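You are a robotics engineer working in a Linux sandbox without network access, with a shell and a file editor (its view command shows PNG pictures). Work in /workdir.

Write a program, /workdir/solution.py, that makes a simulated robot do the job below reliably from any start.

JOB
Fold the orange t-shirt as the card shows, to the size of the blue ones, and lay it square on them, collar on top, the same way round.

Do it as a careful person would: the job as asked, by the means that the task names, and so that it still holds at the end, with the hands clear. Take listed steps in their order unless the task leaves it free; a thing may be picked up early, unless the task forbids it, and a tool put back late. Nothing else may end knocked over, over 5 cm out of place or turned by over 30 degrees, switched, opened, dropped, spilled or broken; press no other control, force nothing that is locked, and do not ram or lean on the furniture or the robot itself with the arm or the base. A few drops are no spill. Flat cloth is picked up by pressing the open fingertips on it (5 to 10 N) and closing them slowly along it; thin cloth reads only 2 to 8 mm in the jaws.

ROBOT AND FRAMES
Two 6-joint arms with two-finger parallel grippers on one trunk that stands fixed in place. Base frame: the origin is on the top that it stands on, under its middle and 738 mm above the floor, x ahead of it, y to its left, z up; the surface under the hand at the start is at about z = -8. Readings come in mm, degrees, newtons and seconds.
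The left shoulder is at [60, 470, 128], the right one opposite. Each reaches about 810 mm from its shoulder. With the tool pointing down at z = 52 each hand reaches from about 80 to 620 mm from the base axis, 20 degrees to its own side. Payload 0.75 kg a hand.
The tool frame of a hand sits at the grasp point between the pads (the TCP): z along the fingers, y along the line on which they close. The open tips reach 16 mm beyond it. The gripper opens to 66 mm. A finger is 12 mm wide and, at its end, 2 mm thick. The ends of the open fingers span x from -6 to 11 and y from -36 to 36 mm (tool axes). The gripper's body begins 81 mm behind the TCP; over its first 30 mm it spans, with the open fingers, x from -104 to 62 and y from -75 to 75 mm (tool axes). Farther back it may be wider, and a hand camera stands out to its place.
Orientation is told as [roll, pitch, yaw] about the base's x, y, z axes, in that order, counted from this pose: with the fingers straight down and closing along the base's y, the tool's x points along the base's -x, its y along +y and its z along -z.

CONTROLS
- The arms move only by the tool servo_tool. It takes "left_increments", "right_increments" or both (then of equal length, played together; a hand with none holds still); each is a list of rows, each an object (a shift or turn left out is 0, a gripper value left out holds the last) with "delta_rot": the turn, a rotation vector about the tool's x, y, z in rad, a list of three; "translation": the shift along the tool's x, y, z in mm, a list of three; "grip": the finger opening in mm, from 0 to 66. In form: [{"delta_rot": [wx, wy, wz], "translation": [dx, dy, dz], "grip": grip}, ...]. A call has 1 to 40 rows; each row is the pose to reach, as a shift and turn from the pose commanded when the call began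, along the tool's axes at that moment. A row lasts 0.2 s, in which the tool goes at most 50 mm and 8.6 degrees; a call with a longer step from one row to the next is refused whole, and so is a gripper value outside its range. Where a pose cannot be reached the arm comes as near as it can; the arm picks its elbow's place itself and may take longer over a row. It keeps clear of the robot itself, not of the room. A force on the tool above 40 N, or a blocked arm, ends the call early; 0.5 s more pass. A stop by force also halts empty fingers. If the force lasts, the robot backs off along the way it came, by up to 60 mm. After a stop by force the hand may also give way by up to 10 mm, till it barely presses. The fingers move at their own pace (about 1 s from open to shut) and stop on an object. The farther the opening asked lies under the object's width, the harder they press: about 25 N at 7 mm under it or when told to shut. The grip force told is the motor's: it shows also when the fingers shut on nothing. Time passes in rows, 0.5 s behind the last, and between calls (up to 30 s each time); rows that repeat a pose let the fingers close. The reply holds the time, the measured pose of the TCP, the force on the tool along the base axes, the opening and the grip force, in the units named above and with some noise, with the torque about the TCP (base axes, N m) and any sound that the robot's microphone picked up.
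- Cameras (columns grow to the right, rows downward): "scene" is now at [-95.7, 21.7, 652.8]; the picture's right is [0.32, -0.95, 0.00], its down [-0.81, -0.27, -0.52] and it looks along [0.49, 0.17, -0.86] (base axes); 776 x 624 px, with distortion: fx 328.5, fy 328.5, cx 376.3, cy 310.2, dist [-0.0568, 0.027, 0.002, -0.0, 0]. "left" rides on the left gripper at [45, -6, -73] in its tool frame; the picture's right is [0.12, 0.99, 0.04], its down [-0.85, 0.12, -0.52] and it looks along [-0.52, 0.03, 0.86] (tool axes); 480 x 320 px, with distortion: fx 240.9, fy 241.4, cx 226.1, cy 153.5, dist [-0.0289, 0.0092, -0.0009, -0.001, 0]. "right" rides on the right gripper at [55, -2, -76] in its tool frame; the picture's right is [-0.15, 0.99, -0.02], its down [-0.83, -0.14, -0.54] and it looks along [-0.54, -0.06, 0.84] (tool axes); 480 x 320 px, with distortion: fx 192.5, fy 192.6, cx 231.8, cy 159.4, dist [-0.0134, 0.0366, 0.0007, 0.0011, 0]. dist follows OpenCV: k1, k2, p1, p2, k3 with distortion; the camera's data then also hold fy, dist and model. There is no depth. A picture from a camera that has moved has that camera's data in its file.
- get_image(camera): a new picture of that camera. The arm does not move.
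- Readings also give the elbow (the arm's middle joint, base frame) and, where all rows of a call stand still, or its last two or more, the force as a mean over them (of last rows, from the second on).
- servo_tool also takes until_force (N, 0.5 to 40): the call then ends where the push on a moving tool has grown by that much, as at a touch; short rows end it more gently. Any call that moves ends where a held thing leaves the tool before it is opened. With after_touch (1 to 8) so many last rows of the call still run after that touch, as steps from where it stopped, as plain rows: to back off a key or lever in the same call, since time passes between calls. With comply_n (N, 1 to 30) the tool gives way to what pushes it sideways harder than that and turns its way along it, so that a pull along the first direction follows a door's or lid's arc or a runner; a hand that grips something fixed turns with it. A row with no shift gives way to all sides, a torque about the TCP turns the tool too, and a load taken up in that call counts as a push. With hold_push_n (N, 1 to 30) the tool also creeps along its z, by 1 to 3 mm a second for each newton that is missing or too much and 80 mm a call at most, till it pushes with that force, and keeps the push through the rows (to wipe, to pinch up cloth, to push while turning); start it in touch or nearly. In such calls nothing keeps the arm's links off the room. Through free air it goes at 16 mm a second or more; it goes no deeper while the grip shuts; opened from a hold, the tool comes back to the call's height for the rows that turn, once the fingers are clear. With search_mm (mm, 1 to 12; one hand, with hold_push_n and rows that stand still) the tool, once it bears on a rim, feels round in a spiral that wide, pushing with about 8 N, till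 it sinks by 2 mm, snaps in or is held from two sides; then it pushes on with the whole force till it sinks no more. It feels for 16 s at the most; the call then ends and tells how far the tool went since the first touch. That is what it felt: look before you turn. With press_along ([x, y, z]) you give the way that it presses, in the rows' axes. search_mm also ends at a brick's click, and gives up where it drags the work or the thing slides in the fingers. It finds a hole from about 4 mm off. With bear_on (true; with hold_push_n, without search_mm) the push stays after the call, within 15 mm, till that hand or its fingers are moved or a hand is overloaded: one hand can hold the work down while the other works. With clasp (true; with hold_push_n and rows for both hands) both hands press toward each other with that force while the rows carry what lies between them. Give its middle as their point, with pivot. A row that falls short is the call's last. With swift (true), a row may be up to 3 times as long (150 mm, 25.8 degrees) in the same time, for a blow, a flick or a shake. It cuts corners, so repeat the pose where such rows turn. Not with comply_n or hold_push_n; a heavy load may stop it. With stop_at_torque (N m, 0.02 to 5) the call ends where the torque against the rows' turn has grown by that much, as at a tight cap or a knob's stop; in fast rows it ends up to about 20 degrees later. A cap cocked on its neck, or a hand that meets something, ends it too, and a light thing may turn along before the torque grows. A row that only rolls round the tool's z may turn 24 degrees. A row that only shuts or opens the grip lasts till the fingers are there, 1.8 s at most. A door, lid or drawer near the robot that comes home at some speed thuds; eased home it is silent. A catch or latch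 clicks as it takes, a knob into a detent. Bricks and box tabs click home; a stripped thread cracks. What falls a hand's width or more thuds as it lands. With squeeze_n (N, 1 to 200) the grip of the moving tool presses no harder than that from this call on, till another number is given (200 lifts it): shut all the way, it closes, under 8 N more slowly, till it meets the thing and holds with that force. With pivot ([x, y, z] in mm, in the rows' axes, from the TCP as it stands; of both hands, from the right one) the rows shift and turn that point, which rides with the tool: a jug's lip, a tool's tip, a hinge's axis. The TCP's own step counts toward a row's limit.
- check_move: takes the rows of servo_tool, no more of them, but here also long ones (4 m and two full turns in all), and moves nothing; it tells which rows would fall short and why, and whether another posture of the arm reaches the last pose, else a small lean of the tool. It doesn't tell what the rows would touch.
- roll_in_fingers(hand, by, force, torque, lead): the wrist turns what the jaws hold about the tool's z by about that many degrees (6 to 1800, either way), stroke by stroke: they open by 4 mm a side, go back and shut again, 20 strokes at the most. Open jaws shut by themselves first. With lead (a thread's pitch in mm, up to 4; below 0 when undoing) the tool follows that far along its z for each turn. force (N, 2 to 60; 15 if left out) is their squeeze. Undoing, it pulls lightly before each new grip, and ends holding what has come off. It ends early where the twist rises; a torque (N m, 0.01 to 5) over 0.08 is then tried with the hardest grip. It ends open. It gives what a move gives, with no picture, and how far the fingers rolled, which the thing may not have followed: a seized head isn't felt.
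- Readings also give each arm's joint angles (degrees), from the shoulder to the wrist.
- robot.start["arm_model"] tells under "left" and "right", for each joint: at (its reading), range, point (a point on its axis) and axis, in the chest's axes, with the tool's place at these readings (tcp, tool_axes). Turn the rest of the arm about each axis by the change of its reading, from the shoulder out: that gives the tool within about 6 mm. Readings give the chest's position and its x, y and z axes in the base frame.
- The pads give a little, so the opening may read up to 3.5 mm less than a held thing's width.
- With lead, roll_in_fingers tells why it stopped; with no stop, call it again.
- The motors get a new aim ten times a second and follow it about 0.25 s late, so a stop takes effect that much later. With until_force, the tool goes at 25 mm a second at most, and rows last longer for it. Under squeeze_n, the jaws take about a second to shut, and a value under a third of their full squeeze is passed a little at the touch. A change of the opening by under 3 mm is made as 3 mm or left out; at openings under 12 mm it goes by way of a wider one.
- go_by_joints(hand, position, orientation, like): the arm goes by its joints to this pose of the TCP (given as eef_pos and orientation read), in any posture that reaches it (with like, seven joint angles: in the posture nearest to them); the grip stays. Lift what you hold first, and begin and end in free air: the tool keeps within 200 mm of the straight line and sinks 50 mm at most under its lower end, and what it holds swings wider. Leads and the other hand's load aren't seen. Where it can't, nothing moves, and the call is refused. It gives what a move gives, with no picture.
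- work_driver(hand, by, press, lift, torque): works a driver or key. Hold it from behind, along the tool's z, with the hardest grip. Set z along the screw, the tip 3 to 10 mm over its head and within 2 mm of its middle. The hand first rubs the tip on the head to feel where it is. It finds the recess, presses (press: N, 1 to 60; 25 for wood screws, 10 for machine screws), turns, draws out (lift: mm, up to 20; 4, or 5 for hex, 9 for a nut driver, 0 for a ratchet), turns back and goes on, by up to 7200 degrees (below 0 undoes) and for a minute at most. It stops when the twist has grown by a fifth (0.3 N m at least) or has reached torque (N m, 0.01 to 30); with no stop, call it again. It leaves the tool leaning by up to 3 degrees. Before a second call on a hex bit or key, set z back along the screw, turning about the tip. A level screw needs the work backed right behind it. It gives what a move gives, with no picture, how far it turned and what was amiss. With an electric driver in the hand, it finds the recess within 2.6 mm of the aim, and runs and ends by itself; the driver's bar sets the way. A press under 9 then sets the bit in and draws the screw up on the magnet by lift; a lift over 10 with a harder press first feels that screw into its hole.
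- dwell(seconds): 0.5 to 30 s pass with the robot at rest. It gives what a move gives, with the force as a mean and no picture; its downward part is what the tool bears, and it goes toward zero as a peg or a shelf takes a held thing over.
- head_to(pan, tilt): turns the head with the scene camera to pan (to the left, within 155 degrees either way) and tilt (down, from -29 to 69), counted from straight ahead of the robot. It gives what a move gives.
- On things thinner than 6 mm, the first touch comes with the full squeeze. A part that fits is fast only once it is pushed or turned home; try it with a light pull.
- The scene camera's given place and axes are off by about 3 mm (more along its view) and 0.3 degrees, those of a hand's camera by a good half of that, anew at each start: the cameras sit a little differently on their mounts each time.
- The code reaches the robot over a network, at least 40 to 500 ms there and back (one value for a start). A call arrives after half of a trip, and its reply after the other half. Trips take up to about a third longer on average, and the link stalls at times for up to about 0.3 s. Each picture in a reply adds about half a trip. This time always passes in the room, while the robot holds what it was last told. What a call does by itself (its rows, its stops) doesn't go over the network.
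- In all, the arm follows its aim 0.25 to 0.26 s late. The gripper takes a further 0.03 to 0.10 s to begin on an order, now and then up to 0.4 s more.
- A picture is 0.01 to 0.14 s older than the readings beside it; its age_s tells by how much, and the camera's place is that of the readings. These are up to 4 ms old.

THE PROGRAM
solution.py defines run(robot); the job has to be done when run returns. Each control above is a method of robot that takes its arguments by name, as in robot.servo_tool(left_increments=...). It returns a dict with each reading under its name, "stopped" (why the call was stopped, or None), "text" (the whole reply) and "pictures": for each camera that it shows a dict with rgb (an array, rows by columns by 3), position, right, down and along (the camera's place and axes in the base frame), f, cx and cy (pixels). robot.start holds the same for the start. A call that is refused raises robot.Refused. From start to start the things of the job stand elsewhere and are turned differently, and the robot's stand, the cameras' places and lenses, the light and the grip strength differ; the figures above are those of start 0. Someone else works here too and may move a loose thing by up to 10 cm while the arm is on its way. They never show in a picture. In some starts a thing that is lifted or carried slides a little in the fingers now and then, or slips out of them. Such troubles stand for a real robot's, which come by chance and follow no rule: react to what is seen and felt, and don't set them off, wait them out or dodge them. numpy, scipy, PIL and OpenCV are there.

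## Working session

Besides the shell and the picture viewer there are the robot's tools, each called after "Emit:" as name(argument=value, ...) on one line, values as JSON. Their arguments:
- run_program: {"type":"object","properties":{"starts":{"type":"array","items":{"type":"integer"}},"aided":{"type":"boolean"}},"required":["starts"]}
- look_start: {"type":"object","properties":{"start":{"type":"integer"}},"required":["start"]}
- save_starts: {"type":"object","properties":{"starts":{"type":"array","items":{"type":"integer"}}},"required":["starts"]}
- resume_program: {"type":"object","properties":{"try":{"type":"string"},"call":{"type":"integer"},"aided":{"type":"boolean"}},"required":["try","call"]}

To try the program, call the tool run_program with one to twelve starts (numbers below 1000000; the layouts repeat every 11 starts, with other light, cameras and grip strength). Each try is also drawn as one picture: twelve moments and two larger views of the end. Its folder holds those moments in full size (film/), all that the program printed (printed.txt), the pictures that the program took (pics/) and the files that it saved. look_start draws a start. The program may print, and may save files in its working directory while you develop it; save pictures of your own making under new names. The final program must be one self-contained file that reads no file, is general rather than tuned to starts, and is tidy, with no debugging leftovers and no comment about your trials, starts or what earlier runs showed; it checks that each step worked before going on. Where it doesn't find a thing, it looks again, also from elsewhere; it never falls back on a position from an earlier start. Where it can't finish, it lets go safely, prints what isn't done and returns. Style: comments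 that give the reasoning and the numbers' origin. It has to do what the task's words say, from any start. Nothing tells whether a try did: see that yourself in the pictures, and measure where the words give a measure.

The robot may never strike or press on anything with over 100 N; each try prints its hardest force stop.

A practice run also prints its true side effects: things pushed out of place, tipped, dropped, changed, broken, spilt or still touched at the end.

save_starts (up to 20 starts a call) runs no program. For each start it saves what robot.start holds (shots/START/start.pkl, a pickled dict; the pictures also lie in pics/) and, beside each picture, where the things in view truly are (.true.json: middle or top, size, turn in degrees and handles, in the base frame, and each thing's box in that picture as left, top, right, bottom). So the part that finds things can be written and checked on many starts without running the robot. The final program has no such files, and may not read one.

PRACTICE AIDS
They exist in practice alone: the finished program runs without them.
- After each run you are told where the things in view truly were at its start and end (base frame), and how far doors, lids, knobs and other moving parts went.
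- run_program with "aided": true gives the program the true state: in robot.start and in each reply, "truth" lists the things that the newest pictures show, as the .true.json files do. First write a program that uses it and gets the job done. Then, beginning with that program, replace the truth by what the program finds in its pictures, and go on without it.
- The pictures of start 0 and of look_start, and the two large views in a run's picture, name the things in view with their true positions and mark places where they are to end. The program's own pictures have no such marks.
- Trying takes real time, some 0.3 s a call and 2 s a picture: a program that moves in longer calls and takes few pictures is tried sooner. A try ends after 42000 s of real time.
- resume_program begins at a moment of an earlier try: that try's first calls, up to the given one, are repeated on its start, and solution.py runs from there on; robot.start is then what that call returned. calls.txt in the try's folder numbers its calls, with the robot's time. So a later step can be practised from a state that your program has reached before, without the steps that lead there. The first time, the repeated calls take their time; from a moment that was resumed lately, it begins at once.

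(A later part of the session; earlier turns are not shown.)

```bash
cd /workdir && cat src/40_handling.py
```

```text
# ---------------------------------------------------------------------------
# Handling cloth: the moves that all steps of the job are made of.
# ---------------------------------------------------------------------------

TRAVEL_Z = 115.0    # fingertips at this height pass over the heap and the pile
HEAD_TILT = 54      # so the scene camera shows the whole table
FRICTION = 4.0      # N that a sinking hand reads in free air
RUN_UP = 16.0       # the outer finger of a scoop comes down this far outside the cloth

# Where the fingertips meet on the cloth and how they get there.  In a scoop the inner finger pins
# the cloth down at that point, and the outer one comes along the table in the direction of closing.
# For that the hand is tilted by so many degrees as the cloth raises the inner finger.
Grip = namedtuple("Grip", "point closing opening scoop tilt")


def corner_grip(shirt, tip, depth=14, opening=44):
    """The fingers straddle a corner and pleat up all its layers.  The less cloth
    stands out beyond the grip, the less can stay folded over when it is laid down."""
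    out = shirt.pointing(tip)
    return Grip(tip - depth * out, left_of(out), opening, False, 0)


def edge_grip(edge, inward, depth, tilt=2):
    """The fingers take an edge by its two faces, which leaves no pleat in it."""
    return Grip(edge + depth * inward, inward, depth + RUN_UP, True, tilt)


def opened(aim, grip):
    """The aim from which the open fingers close on a grip."""
    line = left_of(toward(aim[3]))
    inward = grip.scoop * line * np.sign(line @ grip.closing)
    return changed(aim, by=at(-inward * grip.opening / 2, 0), lean=aim[4:6] + grip.tilt * inward, grip=grip.opening)


def postures(hand, grip, z):
    """Ways to take a grip, as (cost, aim, balls), the best first.  Only a lean about the closing line keeps
    the fingertips level; beyond 32 degrees the hand's camera or motor comes too near the table."""
    arm, found = heading(outward(hand, grip.point)), []
    # A corner can be pleated up from any direction; a scoop has to cross its edge.
    slack = 45 if grip.scoop else 90
    for off, flip, lean in itertools.product(range(-slack, slack + 1, 15), (90, -90), range(-32, 33, 8)):
        yaw = arm + wrap(heading(grip.closing) + off + flip - arm)
        aim = np.array([*grip.point, z, yaw, *(lean * toward(yaw)), 0.0])
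        # At the end of its reach the hand has to make do with half of a scoop's tilt.
        tests = (changed((aim + opened(aim, grip)) / 2, by=[0, 0, -5]), changed(aim, by=[0, 0, 15]), aim)
        if abs(yaw - arm) < 125 and all(elbow(hand, test) is not None for test in tests):
            body = balls(hand, aim)
            if mast_gap(body) > MARGIN:
                found.append((abs(off) + 0.6 * abs(lean) + 0.1 * abs(yaw - arm), aim, body))
    return sorted(found, key=lambda way: way[0])


def best_postures(ways):
    """Of each hand's postures, the aims of the cheapest pair in which the hands clear each other, or None."""
    for left, right in sorted(itertools.product(*ways), key=lambda pair: pair[0][0] + pair[1][0])[:4000]:
        if gap(left[2], right[2]) > MARGIN:
            return {"left": left[1], "right": right[1]}
    return None


def lowest_corner(aim):
    """How far a corner of the tilted fingertips lies below the point between them; the pads give a little."""
    x, y, _ = tool_axes(aim)[2]
    return 0.8 * max(6 * x, -11 * x) + aim[6] / 2 * max(abs(y) - np.sin(np.radians(5)), 0)


def parked(hand):
    """An aim beside the work, out of the scene camera's way."""
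    return np.array([300.0, 440.0 * SIDE[hand], 230.0, 0.0, 0.0, 0.0, 50.0])


def clear_of_mast(hand, aim):
    """The aim, leant so far that the hand's body stays off the trunk."""
    for extra in range(0, 45, 2):
        leant = within_reach(hand, changed(aim, lean=aim[4:6] - extra * unit(aim[:2])))
        if leant is not None and mast_gap(balls(hand, leant)) > MARGIN:
            return leant
    raise Trouble(f"the {hand} hand cannot get to {np.round(aim[:3])}")


def apart(aims):
    """The aims, with two hands leant away from each other as far as their bodies need."""
    if len(aims) == 1:
        return aims
    for extra in range(0, 60, 4):
        leant = {hand: clear_of_mast(hand, changed(aim, lean=aim[4:6] + extra * unit(aims[OTHER[hand]][:2] - aim[:2])))
                 for hand, aim in aims.items()}
        if gap(*(balls(hand, aim) for hand, aim in leant.items())) > MARGIN:
            return leant
    raise Trouble("the hands would be in each other's way")


def facing(hand, point, z, inward, opening, lean=29):
    """The aim of one of two hands that work close together: the fingers close across the line between
    the hands and point inward along it, which keeps the hands' bodies apart."""
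    yaw = wrap(heading(inward) + 90 * SIDE[hand]) - 90 * SIDE[hand]
    return np.array([*point, z, yaw, *(lean * inward), opening])


class Handling:
    def __init__(self, robot):
        self.robot = robot
        self.arms = Arms(robot)
        self.table = 0.0    # height of the table
        self.floor = {hand: 0.0 for hand in HANDS}    # the same, as each arm reads it
        self.pile = None    # the blue shirts, as last seen
        self.misses = {hand: 0 for hand in HANDS}     # how many pinches in a row have come up empty

    def picture(self, camera="scene"):
        return self.robot.get_image(camera=camera)["pictures"][camera]

    def search(self, find, name):
        """What a function finds in a new picture; if it finds nothing, the head looks again from other angles."""
        found = find(self.picture())
        for pan in (35, -35, 0):
            if found is None:
                self.robot.head_to(pan=pan, tilt=HEAD_TILT)
                found = find(self.picture())
                self.robot.head_to(pan=0, tilt=HEAD_TILT)
        if found is None:
            raise Trouble(f"{name} is not in view")
        return found

    def look(self, height=4):
        """The shirt as it lies now, its border taken to be this far above the table."""
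        def find(picture):
            shirt = Shirt(picture, self.table + height)
            return shirt if shirt.area > 8000 else None    # even as a heap it covers over 15000 mm2

        return self.search(find, "the orange shirt")

    def travel(self, aims):
        """Takes empty hands up and through free air; by the joints where a straight way would twist an arm too far."""
        arms = self.arms
        rise = {hand: changed(arms.aim[hand], z=TRAVEL_Z) for hand in aims if arms.aim[hand][2] < TRAVEL_Z - 30}
        smooth = {hand: aim for hand, aim in aims.items() if arms.can_follow(hand, [rise.get(hand, arms.aim[hand]), aim])}
        if rise or smooth:
            arms.go(rise, smooth)
        for hand, aim in aims.items():
            if hand in arms.unsure or hand not in smooth:
                arms.jump(hand, clear_of_mast(hand, aim))

    def park(self, hands=HANDS):
        self.travel({hand: parked(hand) for hand in hands})

    def recover(self):
        """Sets down what the hands hold and parks them."""
        arms = self.arms
        try:
            high = [hand for hand in HANDS if self.holds(hand) and arms.aim[hand][2] > 100]
            if high:
                self.park([hand for hand in HANDS if hand not in high])
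                arms.go(apart({hand: self.carried(hand, at(arms.aim[hand], 80)) for hand in high}))
            self.let_go([hand for hand in HANDS if dist(arms.aim[hand][:3], parked(hand)[:3]) > 40])
            self.park()
        except (Trouble, self.robot.Refused):
            # Backing off along the fingers needs no knowledge of the pose.
            rows = [{"translation": [0, 0, -back], "grip": 40} for back in (2, 4, 30, 60)]
            self.robot.servo_tool(left_increments=rows, right_increments=rows)
            for hand in HANDS:
                arms.aim[hand][6] = 40
                arms.jump(hand, parked(hand))

    def attempt(self, step, *arguments, tries=3):
        """Does a step that begins with a new look; if it goes wrong, lets go and does it again."""
        for tries_left in reversed(range(tries)):
            try:
                return step(*arguments)
            except (Trouble, self.robot.Refused) as trouble:
                log('TROUBLE', step.__name__, trouble)  #DEV
                self.recover()
                if not tries_left:
                    raise Trouble(str(trouble)) from trouble

    def hover(self, aims, above=32):
        """Brings the hands over their aims.  Returns the aims, shifted against what the soft joints miss."""
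        arms = self.arms
        arms.go(apart({hand: clear_of_mast(hand, changed(aim, z=max(TRAVEL_Z, aim[2] + 70))) for hand, aim in aims.items()}),
                {hand: clear_of_mast(hand, changed(aim, by=[0, 0, above])) for hand, aim in aims.items()})
        misses = {hand: aim[:2] - arms.measured(hand)[:2] for hand, aim in aims.items()}
        if max(np.linalg.norm(miss) for miss in misses.values()) > 25:
            arms.unsure.update(aims)
            raise Trouble("a hand did not get to its place")
        return {hand: changed(aim, by=at(0.7 * misses[hand], 0)) for hand, aim in aims.items()}

    def press(self, aims, force):
        """Sets hovering hands down at about these aims, till they press with this force.
        Returns by how much each aim was raised for that."""
        arms = self.arms

        def leg(above, step):
            return {**{hand: changed(aim, by=[0, 0, raised[hand] + above]) for hand, aim in aims.items()}, "step": step}

        raised = {hand: arms.aim[hand][2] - arms.measured(hand)[2] - force * give(hand, aim) for hand, aim in aims.items()}
        approach = [leg(7.5, 25)]
        for _ in range(5):
            try:
                arms.go(*approach, leg(0, 4))
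            except Overload as stop:
                log('TROUBLE press', stop.hand)  #DEV
                raised[stop.hand] = raised.get(stop.hand, 0) + 4
            else:
                lacking = {hand: force + FRICTION - arms.reply[hand + "_ft_force"][2] for hand in aims}
                for hand, aim in aims.items():    # cloth and pads yield by a further 0.15 mm a newton
                    raised[hand] -= lacking[hand] * give(hand, aim) + 0.15 * max(lacking[hand], 0)
                log('press', *[np.array([give(h, aims[h]), lacking[h], raised[h]]) for h in aims])  #DEV
                if max(lacking.values()) < 5:
                    break
            approach = []
        return raised

    def correction(self, hand, shirt, grip, sweep):
        """From a grip on the scene camera's map to where the hovering hand's own camera sees it."""
        picture, z = self.picture(hand), shirt.z - self.table + self.floor[hand]
        if np.linalg.norm(self.span()) > 140:
            shift = hand_camera_shift(picture, shirt, grip.point - sweep, z)
        else:    # hands so close lean apart, and their slanting cameras tell only how deep the grip is
            shift = hand_camera_depth(picture, grip.point, grip.closing, grip.opening - RUN_UP, z)
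        self.robot.note(shift, grip.point - sweep)  #DEV
        if shift is None:
            raise Trouble("the shirt is not where it was seen")
        return shift

    def check_unmoved(self, shirt):
        """The hands may hide a part of the shirt, but nothing of it may show beside where it was."""
        if value_at(shirt.distance, self.look(shirt.z - self.table).points).max() > 12:
            raise Trouble("the shirt is not where it was seen")

    def stances(self, grips):
        """The best aims for these grips, or None; a hand without a grip stays where it is."""
        if any(grip.point[0] < 80 or dist(self.pile.points, grip.point).min() < 35 for grip in grips.values()):
            return None
        return best_postures([postures(hand, grips[hand], self.floor[hand]) if hand in grips
                              else [(0, None, balls(hand, within_reach(hand, self.arms.aim[hand])))] for hand in HANDS])

    def pinch(self, shirt, grips, lift=30, aims=None):
        """Pinches up cloth from the table with one hand or both.  Returns the hand cameras' corrections."""
        for g in grips.values(): self.robot.mark(g.point - g.closing * g.opening * (1 if g.scoop else .5), g.point + g.closing * g.opening * (0 if g.scoop else .5))  #DEV
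        aims = aims or self.stances(grips)
        if aims is None:
            raise Trouble("the cloth is out of reach there")
        thickness = shirt.z - self.table
        # A hand truly leans by up to 6 degrees from its reading, so after a miss it tries another tilt.
        starts = {hand: opened(aims[hand], grip._replace(tilt=grip.tilt + (0, 5, -2)[self.misses[hand] % 3]))
                  for hand, grip in grips.items()}
        sweeps = {hand: (aims[hand] - start)[:2] for hand, start in starts.items()}
        starts = self.hover(starts, thickness + 30)
        if thickness > 5:    # folded cloth is taken by a straight edge, along which the hands' cameras see no shift
            self.check_unmoved(shirt)
        shifts = {hand: self.correction(hand, shirt, grip, sweeps[hand]) for hand, grip in grips.items()}

        def closing(share, height):
            """The aims with the fingers so far shut, at this height above the cloth."""
            legs = {}
            for hand, aim in starts.items():
                aim = changed(aim, grip=(1 - share) * aim[6])
                # Once the outer finger is under a thick edge, the hand rises with it.
                rise = height + raised[hand] + lowest_corner(aim) + 0.2 * (thickness - 4) * max(share - 0.2, 0)
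                shift = at(shifts[hand] + share * sweeps[hand], rise)
                legs[hand] = clear_of_mast(hand, changed(aim, by=shift))
            return legs

        raised = {hand: 0.4 * thickness for hand in HANDS}    # what is left of it under a fingertip
        for hand, more in self.press(closing(0, 0), 11).items():
            raised[hand] += more
        for stops_left in (3, 2, 1, 0):
            lifting = [closing(1, 0), closing(1, 0.5), closing(1, 1.5), closing(1, 3), {**closing(1, lift), "rows": 2}]
            try:
                # At their full squeeze the closing fingers jolt the arm into a stop on force.
                self.arms.go(closing(0, 0), closing(0.2, 0), closing(0.5, -0.5), closing(0.8, -0.5), *lifting, squeeze_n=20)
            except Slip:    # also told when a pleat collapses between the fingers
                self.arms.go(*lifting)
            except Overload as stop:
                if not stops_left:
                    raise
                log('TROUBLE eased', stop.hand)  #DEV
                raised[stop.hand] += 2
                continue
            break
        self.misses.update({hand: 0 if self.holds(hand) else self.misses[hand] + 1 for hand in grips})
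        self.check_hold(grips)
        return shifts

    def holds(self, hand):
        return self.arms.aim[hand][6] == 0 and self.arms.opening(hand) >= 1    # cloth reads 2 mm or more, empty jaws 0

    def check_hold(self, hands):
        for hand in hands:
            if not self.holds(hand):
                raise Trouble(f"the {hand} hand holds nothing")

    def let_go(self, hands, away=None, opening=30):
        """Opens, draws the fingers off the cloth and parks."""
        if not hands:
            return
        aims = {hand: self.arms.aim[hand] for hand in hands}
        away = away or {hand: np.zeros(2) for hand in hands}
        self.arms.go(*[{hand: changed(aim, by=at(share * away[hand], rise), grip=opening) for hand, aim in aims.items()}
                       for share, rise in ((0, 1.5), (0.2, 3), (0.6, 6), (1, 30), (1, 78))])
        self.park(hands)

    def carried(self, hand, point, turn=0.0, lean=0.0):
        """The aim that takes a holding hand to a point, as upright as it can be, turned as far as its wrist allows."""
        arm = heading(outward(hand, point))
        yaw = arm + np.clip(self.arms.aim[hand][3] + turn - arm, -160, 160)
        return clear_of_mast(hand, changed(self.arms.aim[hand], to=point, yaw=yaw, lean=lean))

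    def tilted(self, hand, point, lean, turn=0.0, ground=0.0):
        """Like carried, with as much of a lean as keeps the hand's body above the ground."""
        for share in np.linspace(1, 0, 11):
            aim = self.carried(hand, point, turn, share * lean)
            body = balls(hand, aim)[4:]
            if (body[:, 2] - body[:, 3]).min() > self.floor[hand] + ground + 18:
                break
        return aim

    def span(self):
        """From the right hand's aim to the left one's."""
        return self.arms.aim["left"][:2] - self.arms.aim["right"][:2]

    def pair(self, middle, z, width, angle=90.0):
        """Aims for both hands, the left one lying from the right one in the direction angle."""
        turn = wrap(angle - heading(self.span()))
        return apart({hand: self.carried(hand, at(middle + SIDE[hand] * width / 2 * toward(angle), self.floor[hand] + z),
                                         turn) for hand in HANDS})

    def lift_pair(self, middle, z, angle=90.0):
        """Lifts what both hands hold, then swings them round each other at a constant distance."""
        start = (self.arms.aim["left"][:3] + self.arms.aim["right"][:3]) / 2
        width, first = dist(self.arms.aim["left"][:3], self.arms.aim["right"][:3]), heading(self.span())
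        self.arms.go(*[self.pair(start[:2] + share * (middle - start[:2]), start[2] + rise * (z - start[2]),
                                 width, first + share * wrap(angle - first))
                       for share, rise in ((0.15, 0.4), (0.55, 0.8), (1, 1))])
        self.check_hold(HANDS)

    def stretch(self, limit):
        """Draws the hands apart till the cloth holds the soft arms back.  Returns their distance then."""
        arms, lags = self.arms, []
        while True:
            width = np.linalg.norm(self.span())
            reached = dist(arms.measured("left")[:2], arms.measured("right")[:2])
            lags.append(width - reached)
            # Friction alone leaves the hands up to about 14 mm short.
            if lags[-1] > max(min(lags), 12) + 9 or width >= limit - 1:
                log('stretch', width, reached)  #DEV
                return reached
            step = at(unit(self.span()) * min(20, (limit - width) / 2), 0)
            arms.go({hand: changed(arms.aim[hand], by=SIDE[hand] * step) for hand in HANDS})
```

```bash
cd /workdir && cat src/45_pushing.py src/60_folding.py
```

```text
# ---------------------------------------------------------------------------
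# Sliding the pile.  Only the middle of the table is within reach of both hands,
# and both the folding and the laying need it.  So the pile is slid aside, then
# to the middle, and at last, with the shirt on it, back to where it stood.
# ---------------------------------------------------------------------------

MM_PER_DEGREE = 2.5    # a corner of the pile is 140 mm from its middle
# A thing that slides on a table turns by d / r^2 per mm, where the force passes its middle by d.
GYRATION = 75.0        # that r for the pile: the mean radius of its underside

# A push on the side whose inward normal has the heading face, at a point of the pile, which shifts and turns
# the pile so much; all in the pile's axes, from its middle.
Push = namedtuple("Push", "face contact shift turn")


def possible_pushes(pile):
    """Pushes in which the pile follows two fingertips without slipping."""
    pushes = []
    for face, slant, lever in itertools.product((0, 90, 180, 270), range(-28, 29, 7), range(-36, 37, 6)):
        depth, half = np.roll([pile.length, pile.width], face // 90) / 2
        aside = -(lever + depth * toward(slant)[1]) / toward(slant)[0]
        for length in range(20, 360, 15):
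            turn = np.degrees(lever * length / GYRATION**2)
            if abs(aside) < half - 48 and abs(turn) < 55:    # both fingers stay off the corners
                pushes.append(Push(face, aside * toward(face + 90) - depth * toward(face),
                                   length * toward(face + slant + turn / 2), turn))
    return pushes


def pushed(pile, push, share):
    """The pile's axes, from its middle, after a share of a push."""
    start = Frame(pile.middle, pile.along)
    return Frame(start.place(*(share * push.shift)), toward(heading(pile.along) + share * push.turn))


def still_to_go(frame, goal):
    return np.array([*frame.local(goal.origin), MM_PER_DEGREE * wrap(heading(goal.along) - heading(frame.along))])


def trespass(points):
    """By how much points come too near the trunk's foot, the arms' base plates or the table's far edge."""
    x, y = points.T
    return max((60 - np.hypot(x, y)).max(), np.minimum(185 - x, abs(y) - 350).max(), x.max() - 530, 0)


class Pushing(Handling):
    home = None        # where the pile has to end, from its middle
    stacked = False    # whether the orange shirt lies on it
    turned = None      # by how much a push has turned it since it was last seen; None if there was no push

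    def see_pile(self):
        """Finds the pile anew.  If someone has moved it from its place before the robot did, that is its place now."""
        before = self.pile
        if self.stacked:
            angle = heading(before.along) + (self.turned or 0)
            self.pile = self.search(lambda picture: find_stack(picture, self.table, angle), "the pile")
        else:
            self.pile = self.search(lambda picture: find_pile(picture, self.table), "the pile")
        log('pile', self.pile.middle, heading(self.pile.along), self.pile.width, self.pile.length)  #DEV
        if before is not None:    # its size is best seen before it is touched
            self.pile.resize(before.length, before.width)
        if before is None or (self.turned is None and dist(before.middle, self.home.origin) < 1):
            self.home = Frame(self.pile.middle, self.pile.along)
        self.turned = None

    def check_pile_unmoved(self, stacked=False):
        """The hands may hide a part of the pile, but nothing of it may show beside where it was."""
        now = places(pile_patch(self.picture(), self.table, stacked))[::10]
        if np.count_nonzero(cKDTree(self.pile.points).query(now)[0] > 15) > 60:
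            raise Trouble("the pile is not where it was seen")

    def push_aims(self, push, hand, lean):
        """A hand's aims for a push, from 25 mm short of the pile on; None if its arm cannot follow them."""
        aims, yaw = [], heading(self.pile.along) + push.face
        arm = heading(outward(hand, pushed(self.pile, push, 0.5).place(*push.contact)))
        yaw = arm + wrap(yaw + push.turn / 2 - arm, 180) - push.turn / 2
        # The soft pile yields by 6 mm.  The tips stay below the lowest shirt's middle, or they would ride up on it.
        for share, ahead, height in ((0, -25, 10), (0, 2, 10), (1 / 3, 6, 5), (2 / 3, 6, 5), (1, 6, 5)):
            z = self.floor[hand] + height + 0.2 * lean    # a leaning finger's corner is that much lower
            frame = pushed(self.pile, push, share)
            normal = toward(heading(frame.along) + push.face)
            aims.append(np.array([*(frame.place(*push.contact) + ahead * normal), z,
                                  yaw + share * push.turn, *(lean * normal), 66.0]))
            if elbow(hand, aims[-1]) is None:
                return None
        return aims if all(mast_gap(balls(hand, aim)) > MARGIN for aim in aims) else None

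    def plan_push(self, goal):
        """The push that gets the pile nearest to a goal, or to where one more push would get it there."""
        pile, pushes = self.pile, possible_pushes(self.pile)
        effects = np.array([[*push.shift, MM_PER_DEGREE * push.turn] for push in pushes])
        rests = np.array([still_to_go(pushed(pile, push, 1), goal) for push in pushes])
        costs = (cKDTree(np.vstack([effects, np.zeros(3)])).query(rests)[0] + 0.6 * np.linalg.norm(rests, axis=1)
                 + 0.03 * np.linalg.norm(effects, axis=1))
        rim = [(u * pile.length / 2, v * pile.width / 2) for u, v in itertools.product((-1, 0, 1), repeat=2)]

        def nearness(frame, points):
            return trespass(np.array([frame.place(*point) for point in points]))

        allowed = 5 + max(nearness(frame, rim) for frame in (Frame(pile.middle, pile.along), goal))
        for push in (pushes[index] for index in np.argsort(costs)[:1500]):
            fingers = [push.contact - 25 * toward(push.face) + side * 35 * toward(push.face + 90) for side in (1, -1)]
            if all(nearness(pushed(pile, push, share), rim + fingers) <= allowed for share in (0, 0.35, 0.7, 1)):
                # The fingers lean forward, so that they touch only the lowest shirt.
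                for lean, hand in itertools.product((22, 30, 14), HANDS):
                    aims = self.push_aims(push, hand, lean)
                    if aims:
                        return push, hand, aims
        raise Trouble("no hand can push the pile that way")

    def sweep(self, hand, aims, turn):
        """Takes a hand along aims that move the pile, and makes up on the way for what the soft arm sags and trails."""
        self.travel({hand: changed(aims[0], z=TRAVEL_Z)})
        self.check_pile_unmoved(self.stacked)
        self.turned = turn
        lag = np.array([0, 0, 4.0])
        for index, aim in enumerate(aims):
            self.arms.go({hand: changed(aim, by=lag), "step": 35})
            lag = np.clip(lag + [0.6, 0.6, 1] * (aim - self.arms.measured(hand))[:3], [-12, -12, -2 if index else 4], [12, 12, 20])
        self.arms.go({hand: changed(self.arms.aim[hand], by=at(-aims[-1][4:6], 15))}, {hand: changed(self.arms.aim[hand], by=at(-aims[-1][4:6], 90))})
        self.park([hand])

    def push_pile(self, goal):
        push, hand, aims = self.plan_push(goal)
        log('push', hand, push.face, push.contact, '->', pushed(self.pile, push, 1).origin, heading(pushed(self.pile, push, 1).along))  #DEV
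        self.sweep(hand, aims, push.turn)

    def drag_pile(self, goal):
        """Draws the bare pile along an arc, by two fingertips pressed lightly into its top."""
        pile, hand = self.pile, HANDS[self.side > 0]
        way, turn = goal.origin - pile.middle, wrap(heading(goal.along) - heading(pile.along))
        if abs(turn) > 0.35 * np.linalg.norm(way) + 8:    # twisted on the spot, the shirts would shift on each other
            way, turn = way + [0, -120 * self.side], turn / 2
        start = toward(heading(way) - turn / 2)
        lever = np.clip(GYRATION**2 * np.radians(turn) / max(np.linalg.norm(way), 1), -45, 45)
        spot = 15 * start - lever * left_of(start)
        arm = heading(outward(hand, pile.middle + way / 2))
        yaw = arm + wrap(heading(way) - arm, 180) - turn / 2
        log('drag', hand, way, turn)  #DEV
        aims = []
        for share in np.linspace(0, 1, 3 + int(np.linalg.norm(way) / 90)):
            chord = share * np.linalg.norm(way) * np.sinc(share * turn / 360) / np.sinc(turn / 360)
            point = (pile.middle + chord * toward(heading(start) + share * turn / 2)
                     + np.linalg.norm(spot) * toward(heading(spot) + share * turn))
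            aims.append(clear_of_mast(hand, np.array([*point, self.floor[hand] + 22, yaw + share * turn, 0, 0, 66])))
        self.sweep(hand, aims, turn)

    def slide_pile(self, goal, arrived):
        """Slides the pile toward a goal until a function of the shift and turn still to go says that it has arrived."""
        for _ in range(9):
            self.see_pile()
            if arrived(goal.origin - self.pile.middle, wrap(heading(goal.along) - heading(self.pile.along))):
                return
            with suppress(Trouble):
                self.attempt(self.push_pile if self.stacked else self.drag_pile, goal, tries=1)
        raise Trouble("the pile does not get to where it is slid")
# ---------------------------------------------------------------------------
# Steps 2 and 3 of the card: sides and sleeves in, hem up to the collar.
# ---------------------------------------------------------------------------

# The round side folds spread: by 5 mm when the second half comes to lie on them, and by 15 more in turning over.
STRIP_SPREAD, PACKET_SPREAD = 20, 15


def end_grips(oblong, depth, tilt):
    """Grips of both hands on the end of an oblong that is opposite the collar, 20 mm in from its corners;
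    the leaning fingers touch down a further 9 mm out than they aim."""
    u, v = oblong.local(oblong.points)
    outs = {side: np.median(border(u, side * v, u.min() + 25, u.min() + 60)) - 29 for side in (1, -1)}
    wider = max(102 - sum(outs.values()), 0) / 2    # the hands get no closer to each other
    grips = {}
    for side in (1, -1):
        out = outs[side] + wider
        edge = oblong.place(-np.median(border(side * v, -u, out - 10, out + 10)), side * out)
        grips["left" if side * oblong.along[0] > 0 else "right"] = edge_grip(edge, oblong.along, depth, tilt)
    return grips


def right_seam(shirt):
    """The line of the right side's edge, between the hem and the sleeve."""
    x, y = shirt.points.T
    edge = -border(x, -y, x.min() + 40, x.min() + 220)
    slope, start = np.polyfit(42 + 4 * np.arange(len(edge)), edge, 1)
    return Frame([x.min(), start], [1, slope])


class Folding(Spreading):
    springiness = 0.0    # by how much more than usual this shirt's side folds have been seen to open

    def half_widths(self):
        """How far from the middle the side folds are to lie, at the sleeve and at the hem.
        The hem ends up hidden and tends to open, so it is folded narrower still."""
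        return (self.pile.width - STRIP_SPREAD) / 2 - np.array([0.0, 6.0])

    def fold_side(self, shirt, middle, side, half_widths):
        """Folds one side in by its sleeve and its corner of the hem; the edge stays taut between the hands."""
        inward = -side * middle.across
        corner = shirt.farthest(-inward - middle.along)
        # Whatever of the sleeve lies further out than the grip would flop back and stick out.
        sleeve = shirt.farthest(0.25 * middle.along - inward)
        sleeve_hand, hem_hand = HANDS[::side]
        grips = {sleeve_hand: edge_grip(sleeve, inward, 22), hem_hand: edge_grip(corner, unit(inward + middle.along), 21)}
        shifts = self.pinch(shirt, grips, lift=14)
        radii = {hand: side * middle.local(grips[hand].point)[1] - half
                 for hand, half in zip(grips, half_widths - self.springiness)}
        hinges = {hand: grip.point + shifts[hand] + radii[hand] * inward for hand, grip in grips.items()}
        # Folding mirrors the held edge, so each hand turns to the mirror image of its line of closing.
        yaws = {hand: self.arms.aim[hand][3] for hand in HANDS}
        lines = {hand: heading(grip.closing) + wrap(yaws[hand] + 90 - heading(grip.closing), 180) for hand, grip in grips.items()}
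        turns = {hand: 1.8 * wrap(heading(inward) - line) for hand, line in lines.items()}
        log('fold', *radii.values(), *turns.values())  #DEV

        def leg(across, rest):
            """Both hands so far inward of the fold's line, or as near to that as their cloth reaches; the round fold
            takes up 20 mm of it.  They rise and sink at 45 degrees, so that the flap hangs straight and drags nothing."""
            aims = {}
            for hand, radius in radii.items():
                reach = np.clip(across, -radius, radius - 20)
                share, up = (reach + radius) / (2 * radius - 20), 0.9 * np.interp(reach, (-radius, 0, radius - 20), (0, radius - 10, 0))
                aims[hand] = self.tilted(hand, at(hinges[hand] + reach * inward, self.floor[hand] + up + rest),
                                         -inward * 30 * share, share * turns[hand])
            return {**apart(aims), "step": 32}

        seam = radii[hem_hand]
        self.arms.go(leg(-seam, 20), leg(-0.55 * seam, 28), leg(0, 22), leg(0.8 * seam - 16, 30), leg(max(radii.values()), 22))
        self.check_hold(HANDS)
        self.let_go(HANDS, away={hand: 20 * inward for hand in HANDS}, opening=24)

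    def fold_left_side(self):
        shirt = self.look()
        spread = Spread(shirt)
        self.midline = [right_seam(shirt).local(spread.place(u, 0)) for u in (0, spread.length)]
        self.fold_side(shirt, spread, 1, self.half_widths() - 5)    # the fold springs back by that much

    def fold_right_side(self):
        """What the first fold has missed is shared between the width and the collar's place in the middle."""
        shirt = self.look()
        hem, neck = (right_seam(shirt).place(*point) for point in self.midline)
        middle = Frame(hem, neck - hem)
        reached = np.array([np.quantile(border(*middle.local(shirt.points), *stretch), 0.4) for stretch in ((240, 360), (30, 110))])
        log('edge', hem, heading(middle.along), reached)  #DEV
        # This flap has to climb over the first one, and springs back by 12 mm.
        self.fold_side(shirt, middle, -1, self.half_widths() - 12 + np.clip(self.half_widths() - reached, -20, 20) / 2)

    def holding(self, frame, spots, back, z, pitch=0, step=40):
        """A leg with the hands over their spots (u, v) in a frame, so much nearer to its collar and pointing toward that."""
        return {**{hand: pitched(facing(hand, frame.place(u + back, v), self.floor[hand] + z, -np.sign(v) * frame.across, 0),
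                                 pitch * frame.along) for hand, (u, v) in spots.items()}, "step": step}

    def fold_hem_up(self):
        shirt = self.look(8)
        strip = Oblong(shirt.points, [1, 0])
        grips = end_grips(strip, 26, tilt=4)
        spots = {hand: np.array(strip.local(grip.point)) for hand, grip in grips.items()}
        shifts = self.pinch(shirt, grips, lift=14, aims=self.holding(strip, spots, 0, 0))
        u, v = strip.local(shirt.points)
        left, right = (np.median(border(u, side * v, strip.length - 120, strip.length - 30)) for side in (1, -1))
        aside = (left - right - spots["left"][1] - spots["right"][1]) / 2    # from the hem's middle to the shoulders'
        end = strip.length + COLLAR_POINTS + 4    # the hem slides back by as much
        log('hemup', *spots.values(), aside)  #DEV

        def leg(u, z, lean):
            """Both grips go to their mirror images in a square fold; 4 mm outward each keep the hem taut."""
            points = {hand: strip.place(u + 26 - spot[0], spot[1] + 4 * SIDE[hand] + aside * u / end) for hand, spot in spots.items()}
            return {**apart({hand: self.tilted(hand, at(points[hand] + shifts[hand], self.floor[hand] + z),
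                                               -lean * strip.along) for hand in HANDS}), "step": 32}

        # Up and down at 45 degrees, the cloth hangs straight from the hands and does not drag the rest along.
        self.arms.go(leg(95, 100, 0), leg(end / 2, end / 2, 0), leg(end - 130, 158, 10), leg(end - 45, 73, 20), leg(end, 24, 20))
        self.check_hold(HANDS)
        self.let_go(HANDS, away={hand: 25 * strip.along for hand in HANDS}, opening=26)

    def check_size(self, oblong, width, length, leeway):
        """Raises Trouble unless the shirt is folded to about this size, with little sticking out."""
        u, v = oblong.local(oblong.points)
        beyond = max(abs(v).max() - oblong.width / 2, -u.min(), u.max() - oblong.length - COLLAR_POINTS)
        log('size', oblong.middle, heading(oblong.along), 'w', oblong.width, 'l', oblong.length, 'beyond', beyond)  #DEV
        if max(abs(oblong.width - width) - 13, abs(oblong.length - length) - 0.1 * length, beyond - 17) > leeway:
            raise Trouble(f"it is folded to {oblong.width:.0f} by {oblong.length:.0f} mm, with {beyond:.0f} mm sticking out")

    def fold(self, leeway):
        pile = self.pile
        self.attempt(self.fold_left_side)
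        self.attempt(self.fold_right_side)
        strip = Oblong(self.look(8).points, [1, 0])
        # Should the shirt have to be folded again, each side makes up for 30 % of what this width has missed.
        self.springiness += 0.3 * np.clip(strip.width - pile.width + STRIP_SPREAD, -12, 20)
        self.check_size(strip, pile.width - STRIP_SPREAD, 2 * pile.length, leeway)
        self.attempt(self.fold_hem_up)
        self.check_size(squared(self.look(14).mask, 0), pile.width - PACKET_SPREAD, pile.length - 3, leeway)
```

```bash
cd /workdir && cat src/50_spreading.py; cat dev/trace.py dev/ids.py dev/exp6.py dev/ld.py dev/ov2.sh
```

```text
# ---------------------------------------------------------------------------
# Step 1 of the card: face down, spread flat.
# ---------------------------------------------------------------------------

HEM_X = 138.0    # the spread shirt reaches from here, just before the trunk, to the end of the arms' common reach


class Spreading(Pushing):
    side = 1          # the side of the table, 1 for the left, on which the pile does not stand
    midline = None    # once folding has begun: two points of the shirt's middle line, counted from its right seam

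    def feel_table(self):
        """Sets both hands down on bare spots, a little deeper each time, till the table holds them up."""
        colours = level_map(self.picture(), 0.0)
        room = ndimage.distance_transform_edt(~(largest(is_orange(colours)) | largest(is_blue(colours))))
        aims = {}
        for hand in HANDS:
            spots = np.array([(x, y * SIDE[hand]) for y in (130, 200, 270, 340) for x in (440, 480, 330, 140)], float)
            spot = spots[np.argmax(np.minimum(value_at(room, spots), 60))]
            aims[hand] = changed(parked(hand), to=at(spot, 0), yaw=heading(outward(hand, spot)), grip=20)
        aims = self.hover(aims, 20)
        for z in range(-2, -40, -5):
            self.arms.go({**{hand: changed(aim, z=z) for hand, aim in aims.items()}, "step": 8})
            self.floor = {hand: self.arms.measured(hand)[2] for hand in HANDS}
            if min(self.floor.values()) > z + 1.5:
                break
        self.table = float(np.mean(list(self.floor.values())))
        self.park()

    def survey(self):
        for hand in HANDS:
            self.arms.jump(hand, parked(hand))
        self.robot.head_to(pan=0, tilt=HEAD_TILT)
        self.feel_table()
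        self.see_pile()
        self.side = 1 if self.pile.middle[1] < 0 else -1

    def lengthwise(self):
        """Both hands can lay the shirt only along x; of the two ways, the one nearer to the pile's own."""
        return np.array([np.sign(self.home.along[0]) or 1.0, 0.0])

    def clear_table(self):
        """Slides the pile beyond the reach of the spread shirt's sleeves."""
        self.slide_pile(Frame([320, -385 * self.side], self.lengthwise()),
                        lambda *_: (self.side * self.pile.points[:, 1]).max() < -262)

    def grab(self, hand, spot, height):
        """Takes a handful of loose cloth at this height above the table."""
        aim = changed(parked(hand), to=at(spot, self.floor[hand] + height), yaw=heading(outward(hand, spot)))
        self.arms.go({hand: changed(aim, z=140)}, {hand: aim, "step": 35},
                     *[{hand: changed(aim, by=[0, 0, -1.2 * k], grip=0)} for k in (1, 2, 3, 4, 5)],
                     {hand: changed(aim, z=200, grip=0)}, squeeze_n=20)
        self.check_hold([hand])

    def put_aside(self, spot, height):
        """Lifts the shirt clear of the pile and trails it out on the free side of the table."""
        hand = "left" if spot[1] + 120 * self.side > 0 else "right"
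        self.grab(hand, spot, height)
        self.arms.go({hand: self.carried(hand, at(spot, 420))}, {hand: self.carried(hand, [220, 130 * self.side, 380])},
                     {hand: self.carried(hand, [440, self.side * (400 if SIDE[hand] == self.side else 150), 60]), "step": 45})
        self.let_go([hand])

    def uncover_pile(self):
        """Takes the shirt off the pile if it lies on it, with a grip that stays above or well beside the blue shirts."""
        self.stacked = False
        for deeper in itertools.count():
            points = self.look(PILE_HEIGHT).points[::10]
            away = cKDTree(self.pile.points).query(points)[0]
            on, beside = points[away < 2], points[away > 60]
            if len(on) < 150:
                return
            if deeper > 4:
                raise Trouble("the orange shirt does not come off the pile")
            part, height = (on, PILE_HEIGHT + 13 - 3.5 * deeper) if len(on) > len(beside) else (beside, 22 - 6 * deeper)
            log('uncover', len(on), len(beside), height)  #DEV
            with suppress(Trouble):
                self.attempt(self.put_aside, part[dist(part, part.mean(0)).argmin()], height, tries=1)

    def draw_out(self, height):
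        """Takes a heap in its middle at this height and drags it away from the pile, so that an end of the shirt trails."""
        middle, side = self.look(max(height - 10, 14)).points.mean(0), self.side
        hand = "left" if middle[1] + 30 * side > 0 else "right"
        self.grab(hand, middle, height)
        self.arms.go({hand: self.carried(hand, [310, -70 * side, 370])},
                     {hand: self.carried(hand, [310, side * (250 if SIDE[hand] == side else 190), 45]), "step": 45})
        self.let_go([hand])
        return "heap"

    def pass_on(self, hand):
        """Lets the shirt hang from one hand, trails its lowest point on the table and takes that with the other."""
        arms, other = self.arms, OTHER[hand]
        if arms.aim[other][6] == 0:
            aside = arms.aim[hand][:2] + 50 * SIDE[hand] * unit(self.span())
            arms.go({hand: self.carried(hand, at(aside, 330))},
                    {hand: self.carried(hand, at(aside, 420)), other: changed(arms.aim[other], grip=50)})
        arms.go({hand: self.carried(hand, [285, -60 * SIDE[hand], 520]), other: parked(other)}, {},
                {hand: self.carried(hand, [300, 205 * SIDE[hand], 250]), "step": 40})
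        self.check_hold([hand])
        shirt = self.look()
        self.pinch(shirt, {other: corner_grip(shirt, shirt.farthest([0, SIDE[other]]), 17)})

    def lay_diagonally(self, shirt, turn):
        """From any grip the lowest point is a far end of the shirt, so passing it on ends with one hand at a
        corner of the hem and the other at the opposite shoulder.  Laid down so, it shows a third corner."""
        for angle in turn - 90 * self.side + np.array([0, 45, -45, 90, -90, 135, -135, 180]):
            tip = shirt.farthest(toward(angle))
            hand = "left" if tip[1] + 100 * toward(angle)[1] > 0 else "right"
            grips = {hand: corner_grip(shirt, tip, 17)}
            if self.stances(grips):
                break
        self.pinch(shirt, grips)
        self.pass_on(hand)
        self.pass_on(OTHER[hand])
        y = 25 * self.side
        self.arms.go(self.pair([340, y], 340, 400))
        width = self.stretch(480)
        self.arms.go(self.pair([450, y], 310, width), {**self.pair([180, y], 30, width), "step": 45})
        self.let_go(HANDS)
        return "diagonal"

    def two_grips(self, shirt, left, right, depth):
        """Grips of the left and the right hand on these two corners, or None if the arms would have to cross."""
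        # Far out, the soft arm trails its sweep by up to 6 mm, and a raised corner is seen further away than it is.
        grips = {hand: edge_grip(point, -shirt.pointing(point), depth + np.interp(point[0], (250, 450), (0, 6)))
                 for hand, point in zip(HANDS, (left, right))}
        return grips if abs(wrap(heading(left - right) - 90)) < 140 and self.stances(grips) else None

    def hang(self, shirt, grips, width):
        """Lets the shirt hang from two grips that are at most this far apart.  Returns their distance."""
        self.pinch(shirt, grips)
        self.lift_pair(np.array([340, 0]), 455)
        return self.stretch(width)

    def lay_by_hem(self, shirt, grips):
        """Lays the shirt toward the robot; the side that faced the robot comes to lie underneath."""
        arms = self.arms
        width = self.hang(shirt, grips, 292)
        self.robot.snap()  #DEV
        # The corners unbend best from fingers that close nearly along their diagonals.
        arms.go({hand: self.carried(hand, [480, SIDE[hand] * width / 2, 460], wrap(90 - arms.aim[hand][3], 180) - 30 * SIDE[hand])
                 for hand in HANDS})
        # The collar comes down about 30 mm too far out, and the last of the way draws the shirt smooth.
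        arms.go(*[{**self.pair([x, 0], z, width), "step": step}
                  for x, z, step in ((600, 460, 28), (590, 415, 30), (HEM_X + 80, 50, 45), (HEM_X, 18, 30))])
        self.let_go(HANDS, away={hand: np.array([-12, 15 * SIDE[hand]]) for hand in HANDS})
        return "hem"

    def lay_by_shoulders(self, shirt, grips):
        """Lays the shirt so that its hem lies open and, once taken up, leaves the front facing the robot."""
        width = self.hang(shirt, grips, 275)
        if len(self.look(270).white_print()) > 300:
            # The front faces the robot already.  Sideways on, the hands can swap sides and so keep it that way.
            angle, legs = 90 - 90 * self.side, [(300, -110, 430), (290, 215, 130), (290, 215, 60)]
        else:
            angle, legs = 90, [(520, 0, 445), (200, 0, 100), (140, 0, 45)]
        log('shoulders', angle)  #DEV
        self.lift_pair(np.array([legs[0][0], self.side * legs[0][1]]), legs[0][2], angle)
        self.arms.go(*[{**self.pair([x, self.side * y], z, width, angle), "step": 42} for x, y, z in legs[1:]])
        self.let_go(HANDS)
        return "shoulders" if angle == 90 else "sideways"

    def lay_anew(self, shirt, pattern, done):
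        """Takes the next step toward the spread shirt and returns its name; done lists the steps so far."""
        if shirt.area < 45000 and done[-1:] != ["heap"] and done[-2:] != ["failed"] * 2:
            # A loose heap stands 60 to 90 mm high, a folded shirt yields down to about 12.
            return self.draw_out(20 if done else 44) if self.midline is None else self.draw_out(8 if done else 14)
        hem, shoulders = pattern.hem, pattern.shoulders
        # Taken straight, the hem keeps the upper side up; taken crosswise, it turns the shirt over.
        straight, crosswise = (hem.left, hem.right), (hem.right, hem.left)
        if done[-1:] == ["sideways"]:
            hem_ways = [straight]
        elif pattern.face_up or done[-1:] == ["shoulders"]:
            hem_ways = [crosswise]
        else:
            hem_ways = [straight, crosswise]
        if done[-3:] == ["hem"] * 3:
            hem_ways = []
        stuck = done[-2:] == ["failed"] * 2 or (len(done) > 6 and "diagonal" not in done[-7:])
        if pattern.score > 22 and shirt.area > 70000 and not stuck:
            for most in (55, 100):
                for lay, corners, ways in ((self.lay_by_hem, hem, hem_ways),
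                                           (self.lay_by_shoulders, shoulders, [sorted(shoulders[:2], key=lambda point: -point[1])])):
                    for way in ways if corners.miss < most and dist(corners.left, corners.right) > 150 else ():
                        # A shallow grip leaves the corner smooth, but it may miss a rumpled one.
                        grips = self.two_grips(shirt, *way, 31 if done[-1:] == ["failed"] else 21)
                        if grips:
                            return lay(shirt, grips)
        # Taken by the same end again, it would fall in the same way; the far corner leads to the other diagonal.
        return self.lay_diagonally(shirt, 90 * self.side if done[-1:] == ["diagonal"] else (0, 0, 50, -50)[len(done) % 4])

    def spread_out(self):
        done = []
        for _ in range(16):
            shirt = self.look()
            pattern = Pattern(shirt)
            log('pattern', shirt.area, float(pattern.score), heading(pattern.along), 'hem', pattern.hem.miss, 'sh', pattern.shoulders.miss, 'up', pattern.face_up)  #DEV
            if shirt.area > 120000 and abs(heading(pattern.along)) < 20 and len(shirt.white_print()) < 300:
                spread = Spread(shirt)
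                log('spread', spread.origin, heading(spread.along), 'w', spread.width, 'l', spread.length, 'sl', spread.sleeve, 'miss', spread.missing)  #DEV
                # A smooth shirt measures about 310 by 418 mm; a sleeve that reaches under 168 mm may be tucked under.
                fault = max(294 - spread.width, 408 - spread.length, 168 - spread.sleeve, spread.missing - 16)
                if fault <= 2 * max(done.count("hem") - 2, 0) and dist(spread.origin, [HEM_X - 5, 0]) < 48:
                    return
            if self.arms.reply['time_s'] > self.cap: raise SystemExit  #DEV
            try:
                done.append(self.attempt(self.lay_anew, shirt, pattern, done, tries=1))
            except Trouble:
                done.append("failed")
            log('STEP', done[-1])  #DEV
        raise Trouble("the shirt does not come to lie spread out")




# ===== development tracing (not part of the final program) =====
import pickle as _pickle, time as _time, sys as _sys
np.set_printoptions(precision=1, suppress=True, linewidth=220)
_LOG = open('log.txt', 'w', buffering=1)
def log(*a): _LOG.write(' '.join(f'{x:.2f}' if isinstance(x, float) else str(x) for x in a) + '\n')
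class Spy:
    def __init__(s, robot):
        s.r = robot; s.start = robot.start; s.Refused = robot.Refused; s.n = 0; s.t0 = _time.time(); s.T = None; s.B = s.Bs = None; s.shots = []; s.job = None; s.marks = []; s.see(robot.start)
    def see(s, o):
        for th in o.get('truth') or []:
            if 'orange' in th['name']: s.T = th
        b = [th for th in o.get('truth') or [] if 'blue' in th['name']]
        if b: s.B = max(b, key=lambda t: t['top_z']); s.Bs = [np.array(t['centre']).astype(int).tolist() for t in b]
    def __getattr__(s, name):
        def call(**kw):
            f = _sys._getframe(1); st = []
            while f and f.f_code.co_name not in ('run', '<module>'):
                if f.f_code.co_name not in ('go', '_play', 'do', 'attempt', 'picture', 'look', 'snap', 'work', '<lambda>', 'spread_step'): st.append(f.f_code.co_name)
                f = f.f_back
            tag = '.'.join(st[:3][::-1])
            try: o = getattr(s.r, name)(**kw)
            except s.Refused as e: log('REFUSED', tag, e); raise
            s.n += 1; s.see(o)
            line = f"{s.n} t={o.get('time_s')} r={_time.time()-s.t0:.0f} {name[:5]} {tag}"
            for h in HANDS:
                if name != 'check_move' and (h + '_increments' in kw or kw.get('hand') == h):
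                    a = Arms.__new__(Arms); a.reply = o
                    line += f" | {h[0]} {a.measured(h)} g{o[h+'_grip_force']:.0f} F{np.round(o[h+'_ft_force']).astype(int)}"
            if name == 'get_image':
                p = o['pictures'][kw['camera']]
                s.shots.append(dict(tag=tag, n=s.n, cam=kw['camera'], pic={k: v for k, v in p.items() if k != 'rgb'}, T=s.T, B=s.B, marks=[],
                                    st={h: v.copy() for h, v in s.job.arms.aim.items()}, z=getattr(s.job, 'table', -5), yc=getattr(s.job, 'lane', 0),
                                    job={k: v for k, v in vars(s.job).items() if isinstance(v, (int, float, str, dict))}))
                s.save()
                if s.T and kw['camera'] == 'scene': line += f" {np.array(s.T['own_corners'] + [s.T['neck']]).astype(int).tolist()} open {s.T['lies_open']} top {s.T['top_z']} B {s.Bs}"
            log(' '.join(line.split()))
            extra = [x for x in o['text'].split('\n') if x and not x.startswith(('time_s', 'left_', 'right_', 'chest', 'head', 'left joints', 'right joints', 'stops so', 'picture'))]
            if extra and name != 'get_image': log('   TEXT', extra)
            return o
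        return call
    def note(s, *a):
        log('   note', *a); s.shots[-1]['note'] = a; s.save()
    def snap(s, *cams):
        for c in cams or ['scene']: s.get_image(camera=c); s.shots[-1]['snap'] = True; s.save()
    def save(s): _pickle.dump(s.shots, open('shots.pkl', 'wb'))
    def mark(s, *pts):
        sc = [x for x in s.shots if x['cam'] == 'scene' and not x.get('snap')]
        if sc: sc[-1]['marks'].append(np.array([np.asarray(p, float)[:2] for p in pts])); s.save()
def mock_hooks(job, robot):
    if type(robot.r).__name__ != 'Mock': return
    plan, see, st = job.sweep, job.see_pile, []
    def plan2(hand, aims, turn):
        plan(hand, aims, turn); a = aims[1 if aims[0][2] < job.table + 19 else 0]
        st[:] = [Frame(a[:2], [1, 0]), Frame(aims[-1][:2], toward(turn))]
    def see2():
        if st:
            m = robot.r; mv = lambda p: [*st[1].place(*st[0].local(np.array(p[:2]))), p[2]]
            for t in m.blue: t['corners'] = [mv(c) for c in t['corners']]; t['centre'] = mv(t['centre'])
            m.pilepoly = np.array(m.blue[1]['corners'], np.float32)[:, :2]
            if job.stacked: m.X = np.array([mv(p) for p in m.X])
            st.clear()
        see()
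    slide = job.slide_packet
    def slide2(goal, wanted, angle=0):
        slide(goal, wanted); m = robot.r; A, B = Frame((m.X.min(0) + m.X.max(0))[:2] / 2, toward(angle)), Frame(goal, toward(wanted))
        m.X = np.array([[*B.place(*A.local(p[:2])), p[2]] for p in m.X])
    job.sweep, job.see_pile, job.slide_packet = plan2, see2, slide2
def tm(T,B):
    if not T or not B: return "B[?]"
    c=np.array(B['corners'])[:,:2]; n=np.array(T['neck'][:2]); o=np.argsort(-np.linalg.norm(c-n,axis=1))
    s=c[o[:2]].mean(0); a=c[o[2:]].mean(0)-s; a/=np.linalg.norm(a); R=np.array([a,[-a[1],a[0]]])
    f=lambda P:[tuple(int(round(x)) for x in R@(np.array(p[:2])-s)) for p in P]
    return f"B{sorted(f(B['corners']))} O{sorted(f(T['corners']))} neck{f([T['neck']])[0]} hem{f(T['own_corners'][:2])} sl{f(T['own_corners'][2:])} top{T['top_z']-B['centre'][2]:.0f}".replace(', ',',')
IDS={(328.5, 376.3): 0, (356.0, 381.0): 1, (390.5, 367.2): 2, (360.6, 369.3): 3, (440.2, 391.4): 4, (360.6, 394.2): 5, (445.2, 386.9): 6, (381.0, 400.6): 7, (365.7, 403.1): 8, (357.1, 386.6): 9, (382.6, 374.0): 10, (358.3, 381.7): 11, (392.0, 376.8): 12, (397.6, 408.8): 13, (394.1, 390.3): 14, (438.1, 400.0): 15, (395.9, 401.7): 16, (385.1, 401.4): 17, (385.6, 386.0): 18, (416.6, 379.8): 19}
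def start_id(robot):
    p=robot.start['pictures']['scene']; return IDS.get((p['f'],p['cx']),-1)
CAP = 620
import sys; sys.path.insert(0,'/workdir/dev')
from sh2 import *
exec(''.join(open(f).read() for f in sorted(glob.glob('/workdir/src/*.py'))))
def log(*a): print(*[round(float(x),1) if isinstance(x,(float,np.floating)) else x for x in a])
#!/bin/sh
r=$1; sh /workdir/dev/ov.sh $r $(ls -d /workdir/runs/${r}_start* | sed 's/.*start//' | sort -n) | sed -E 's/^pat[^;]*;(spread[^;]*;)?/ /; s/stopped in row [0-9]* //; s/: the force on the tool passed its limit//; s/\(the readings are[^;]*;[^;]*//' | tr '\n' ' ' | sed -E 's/== /\n== /g; s/STEP //g; s/(push|fold|edge|hemup|slide|spread) [^;]*;//g; s/size \[[^]]*\]/size/g; s/TROUBLE /!/g; s/the (l|r)[a-z]* hand holds nothing/\1-empty/g; s/B\[[^]]*\] O\[[^]]*\] //g; s/ sl\[[^]]*\]//g; s/beyond /b/g; s/ +/ /g' | cut -c1-${2:-1200}
```

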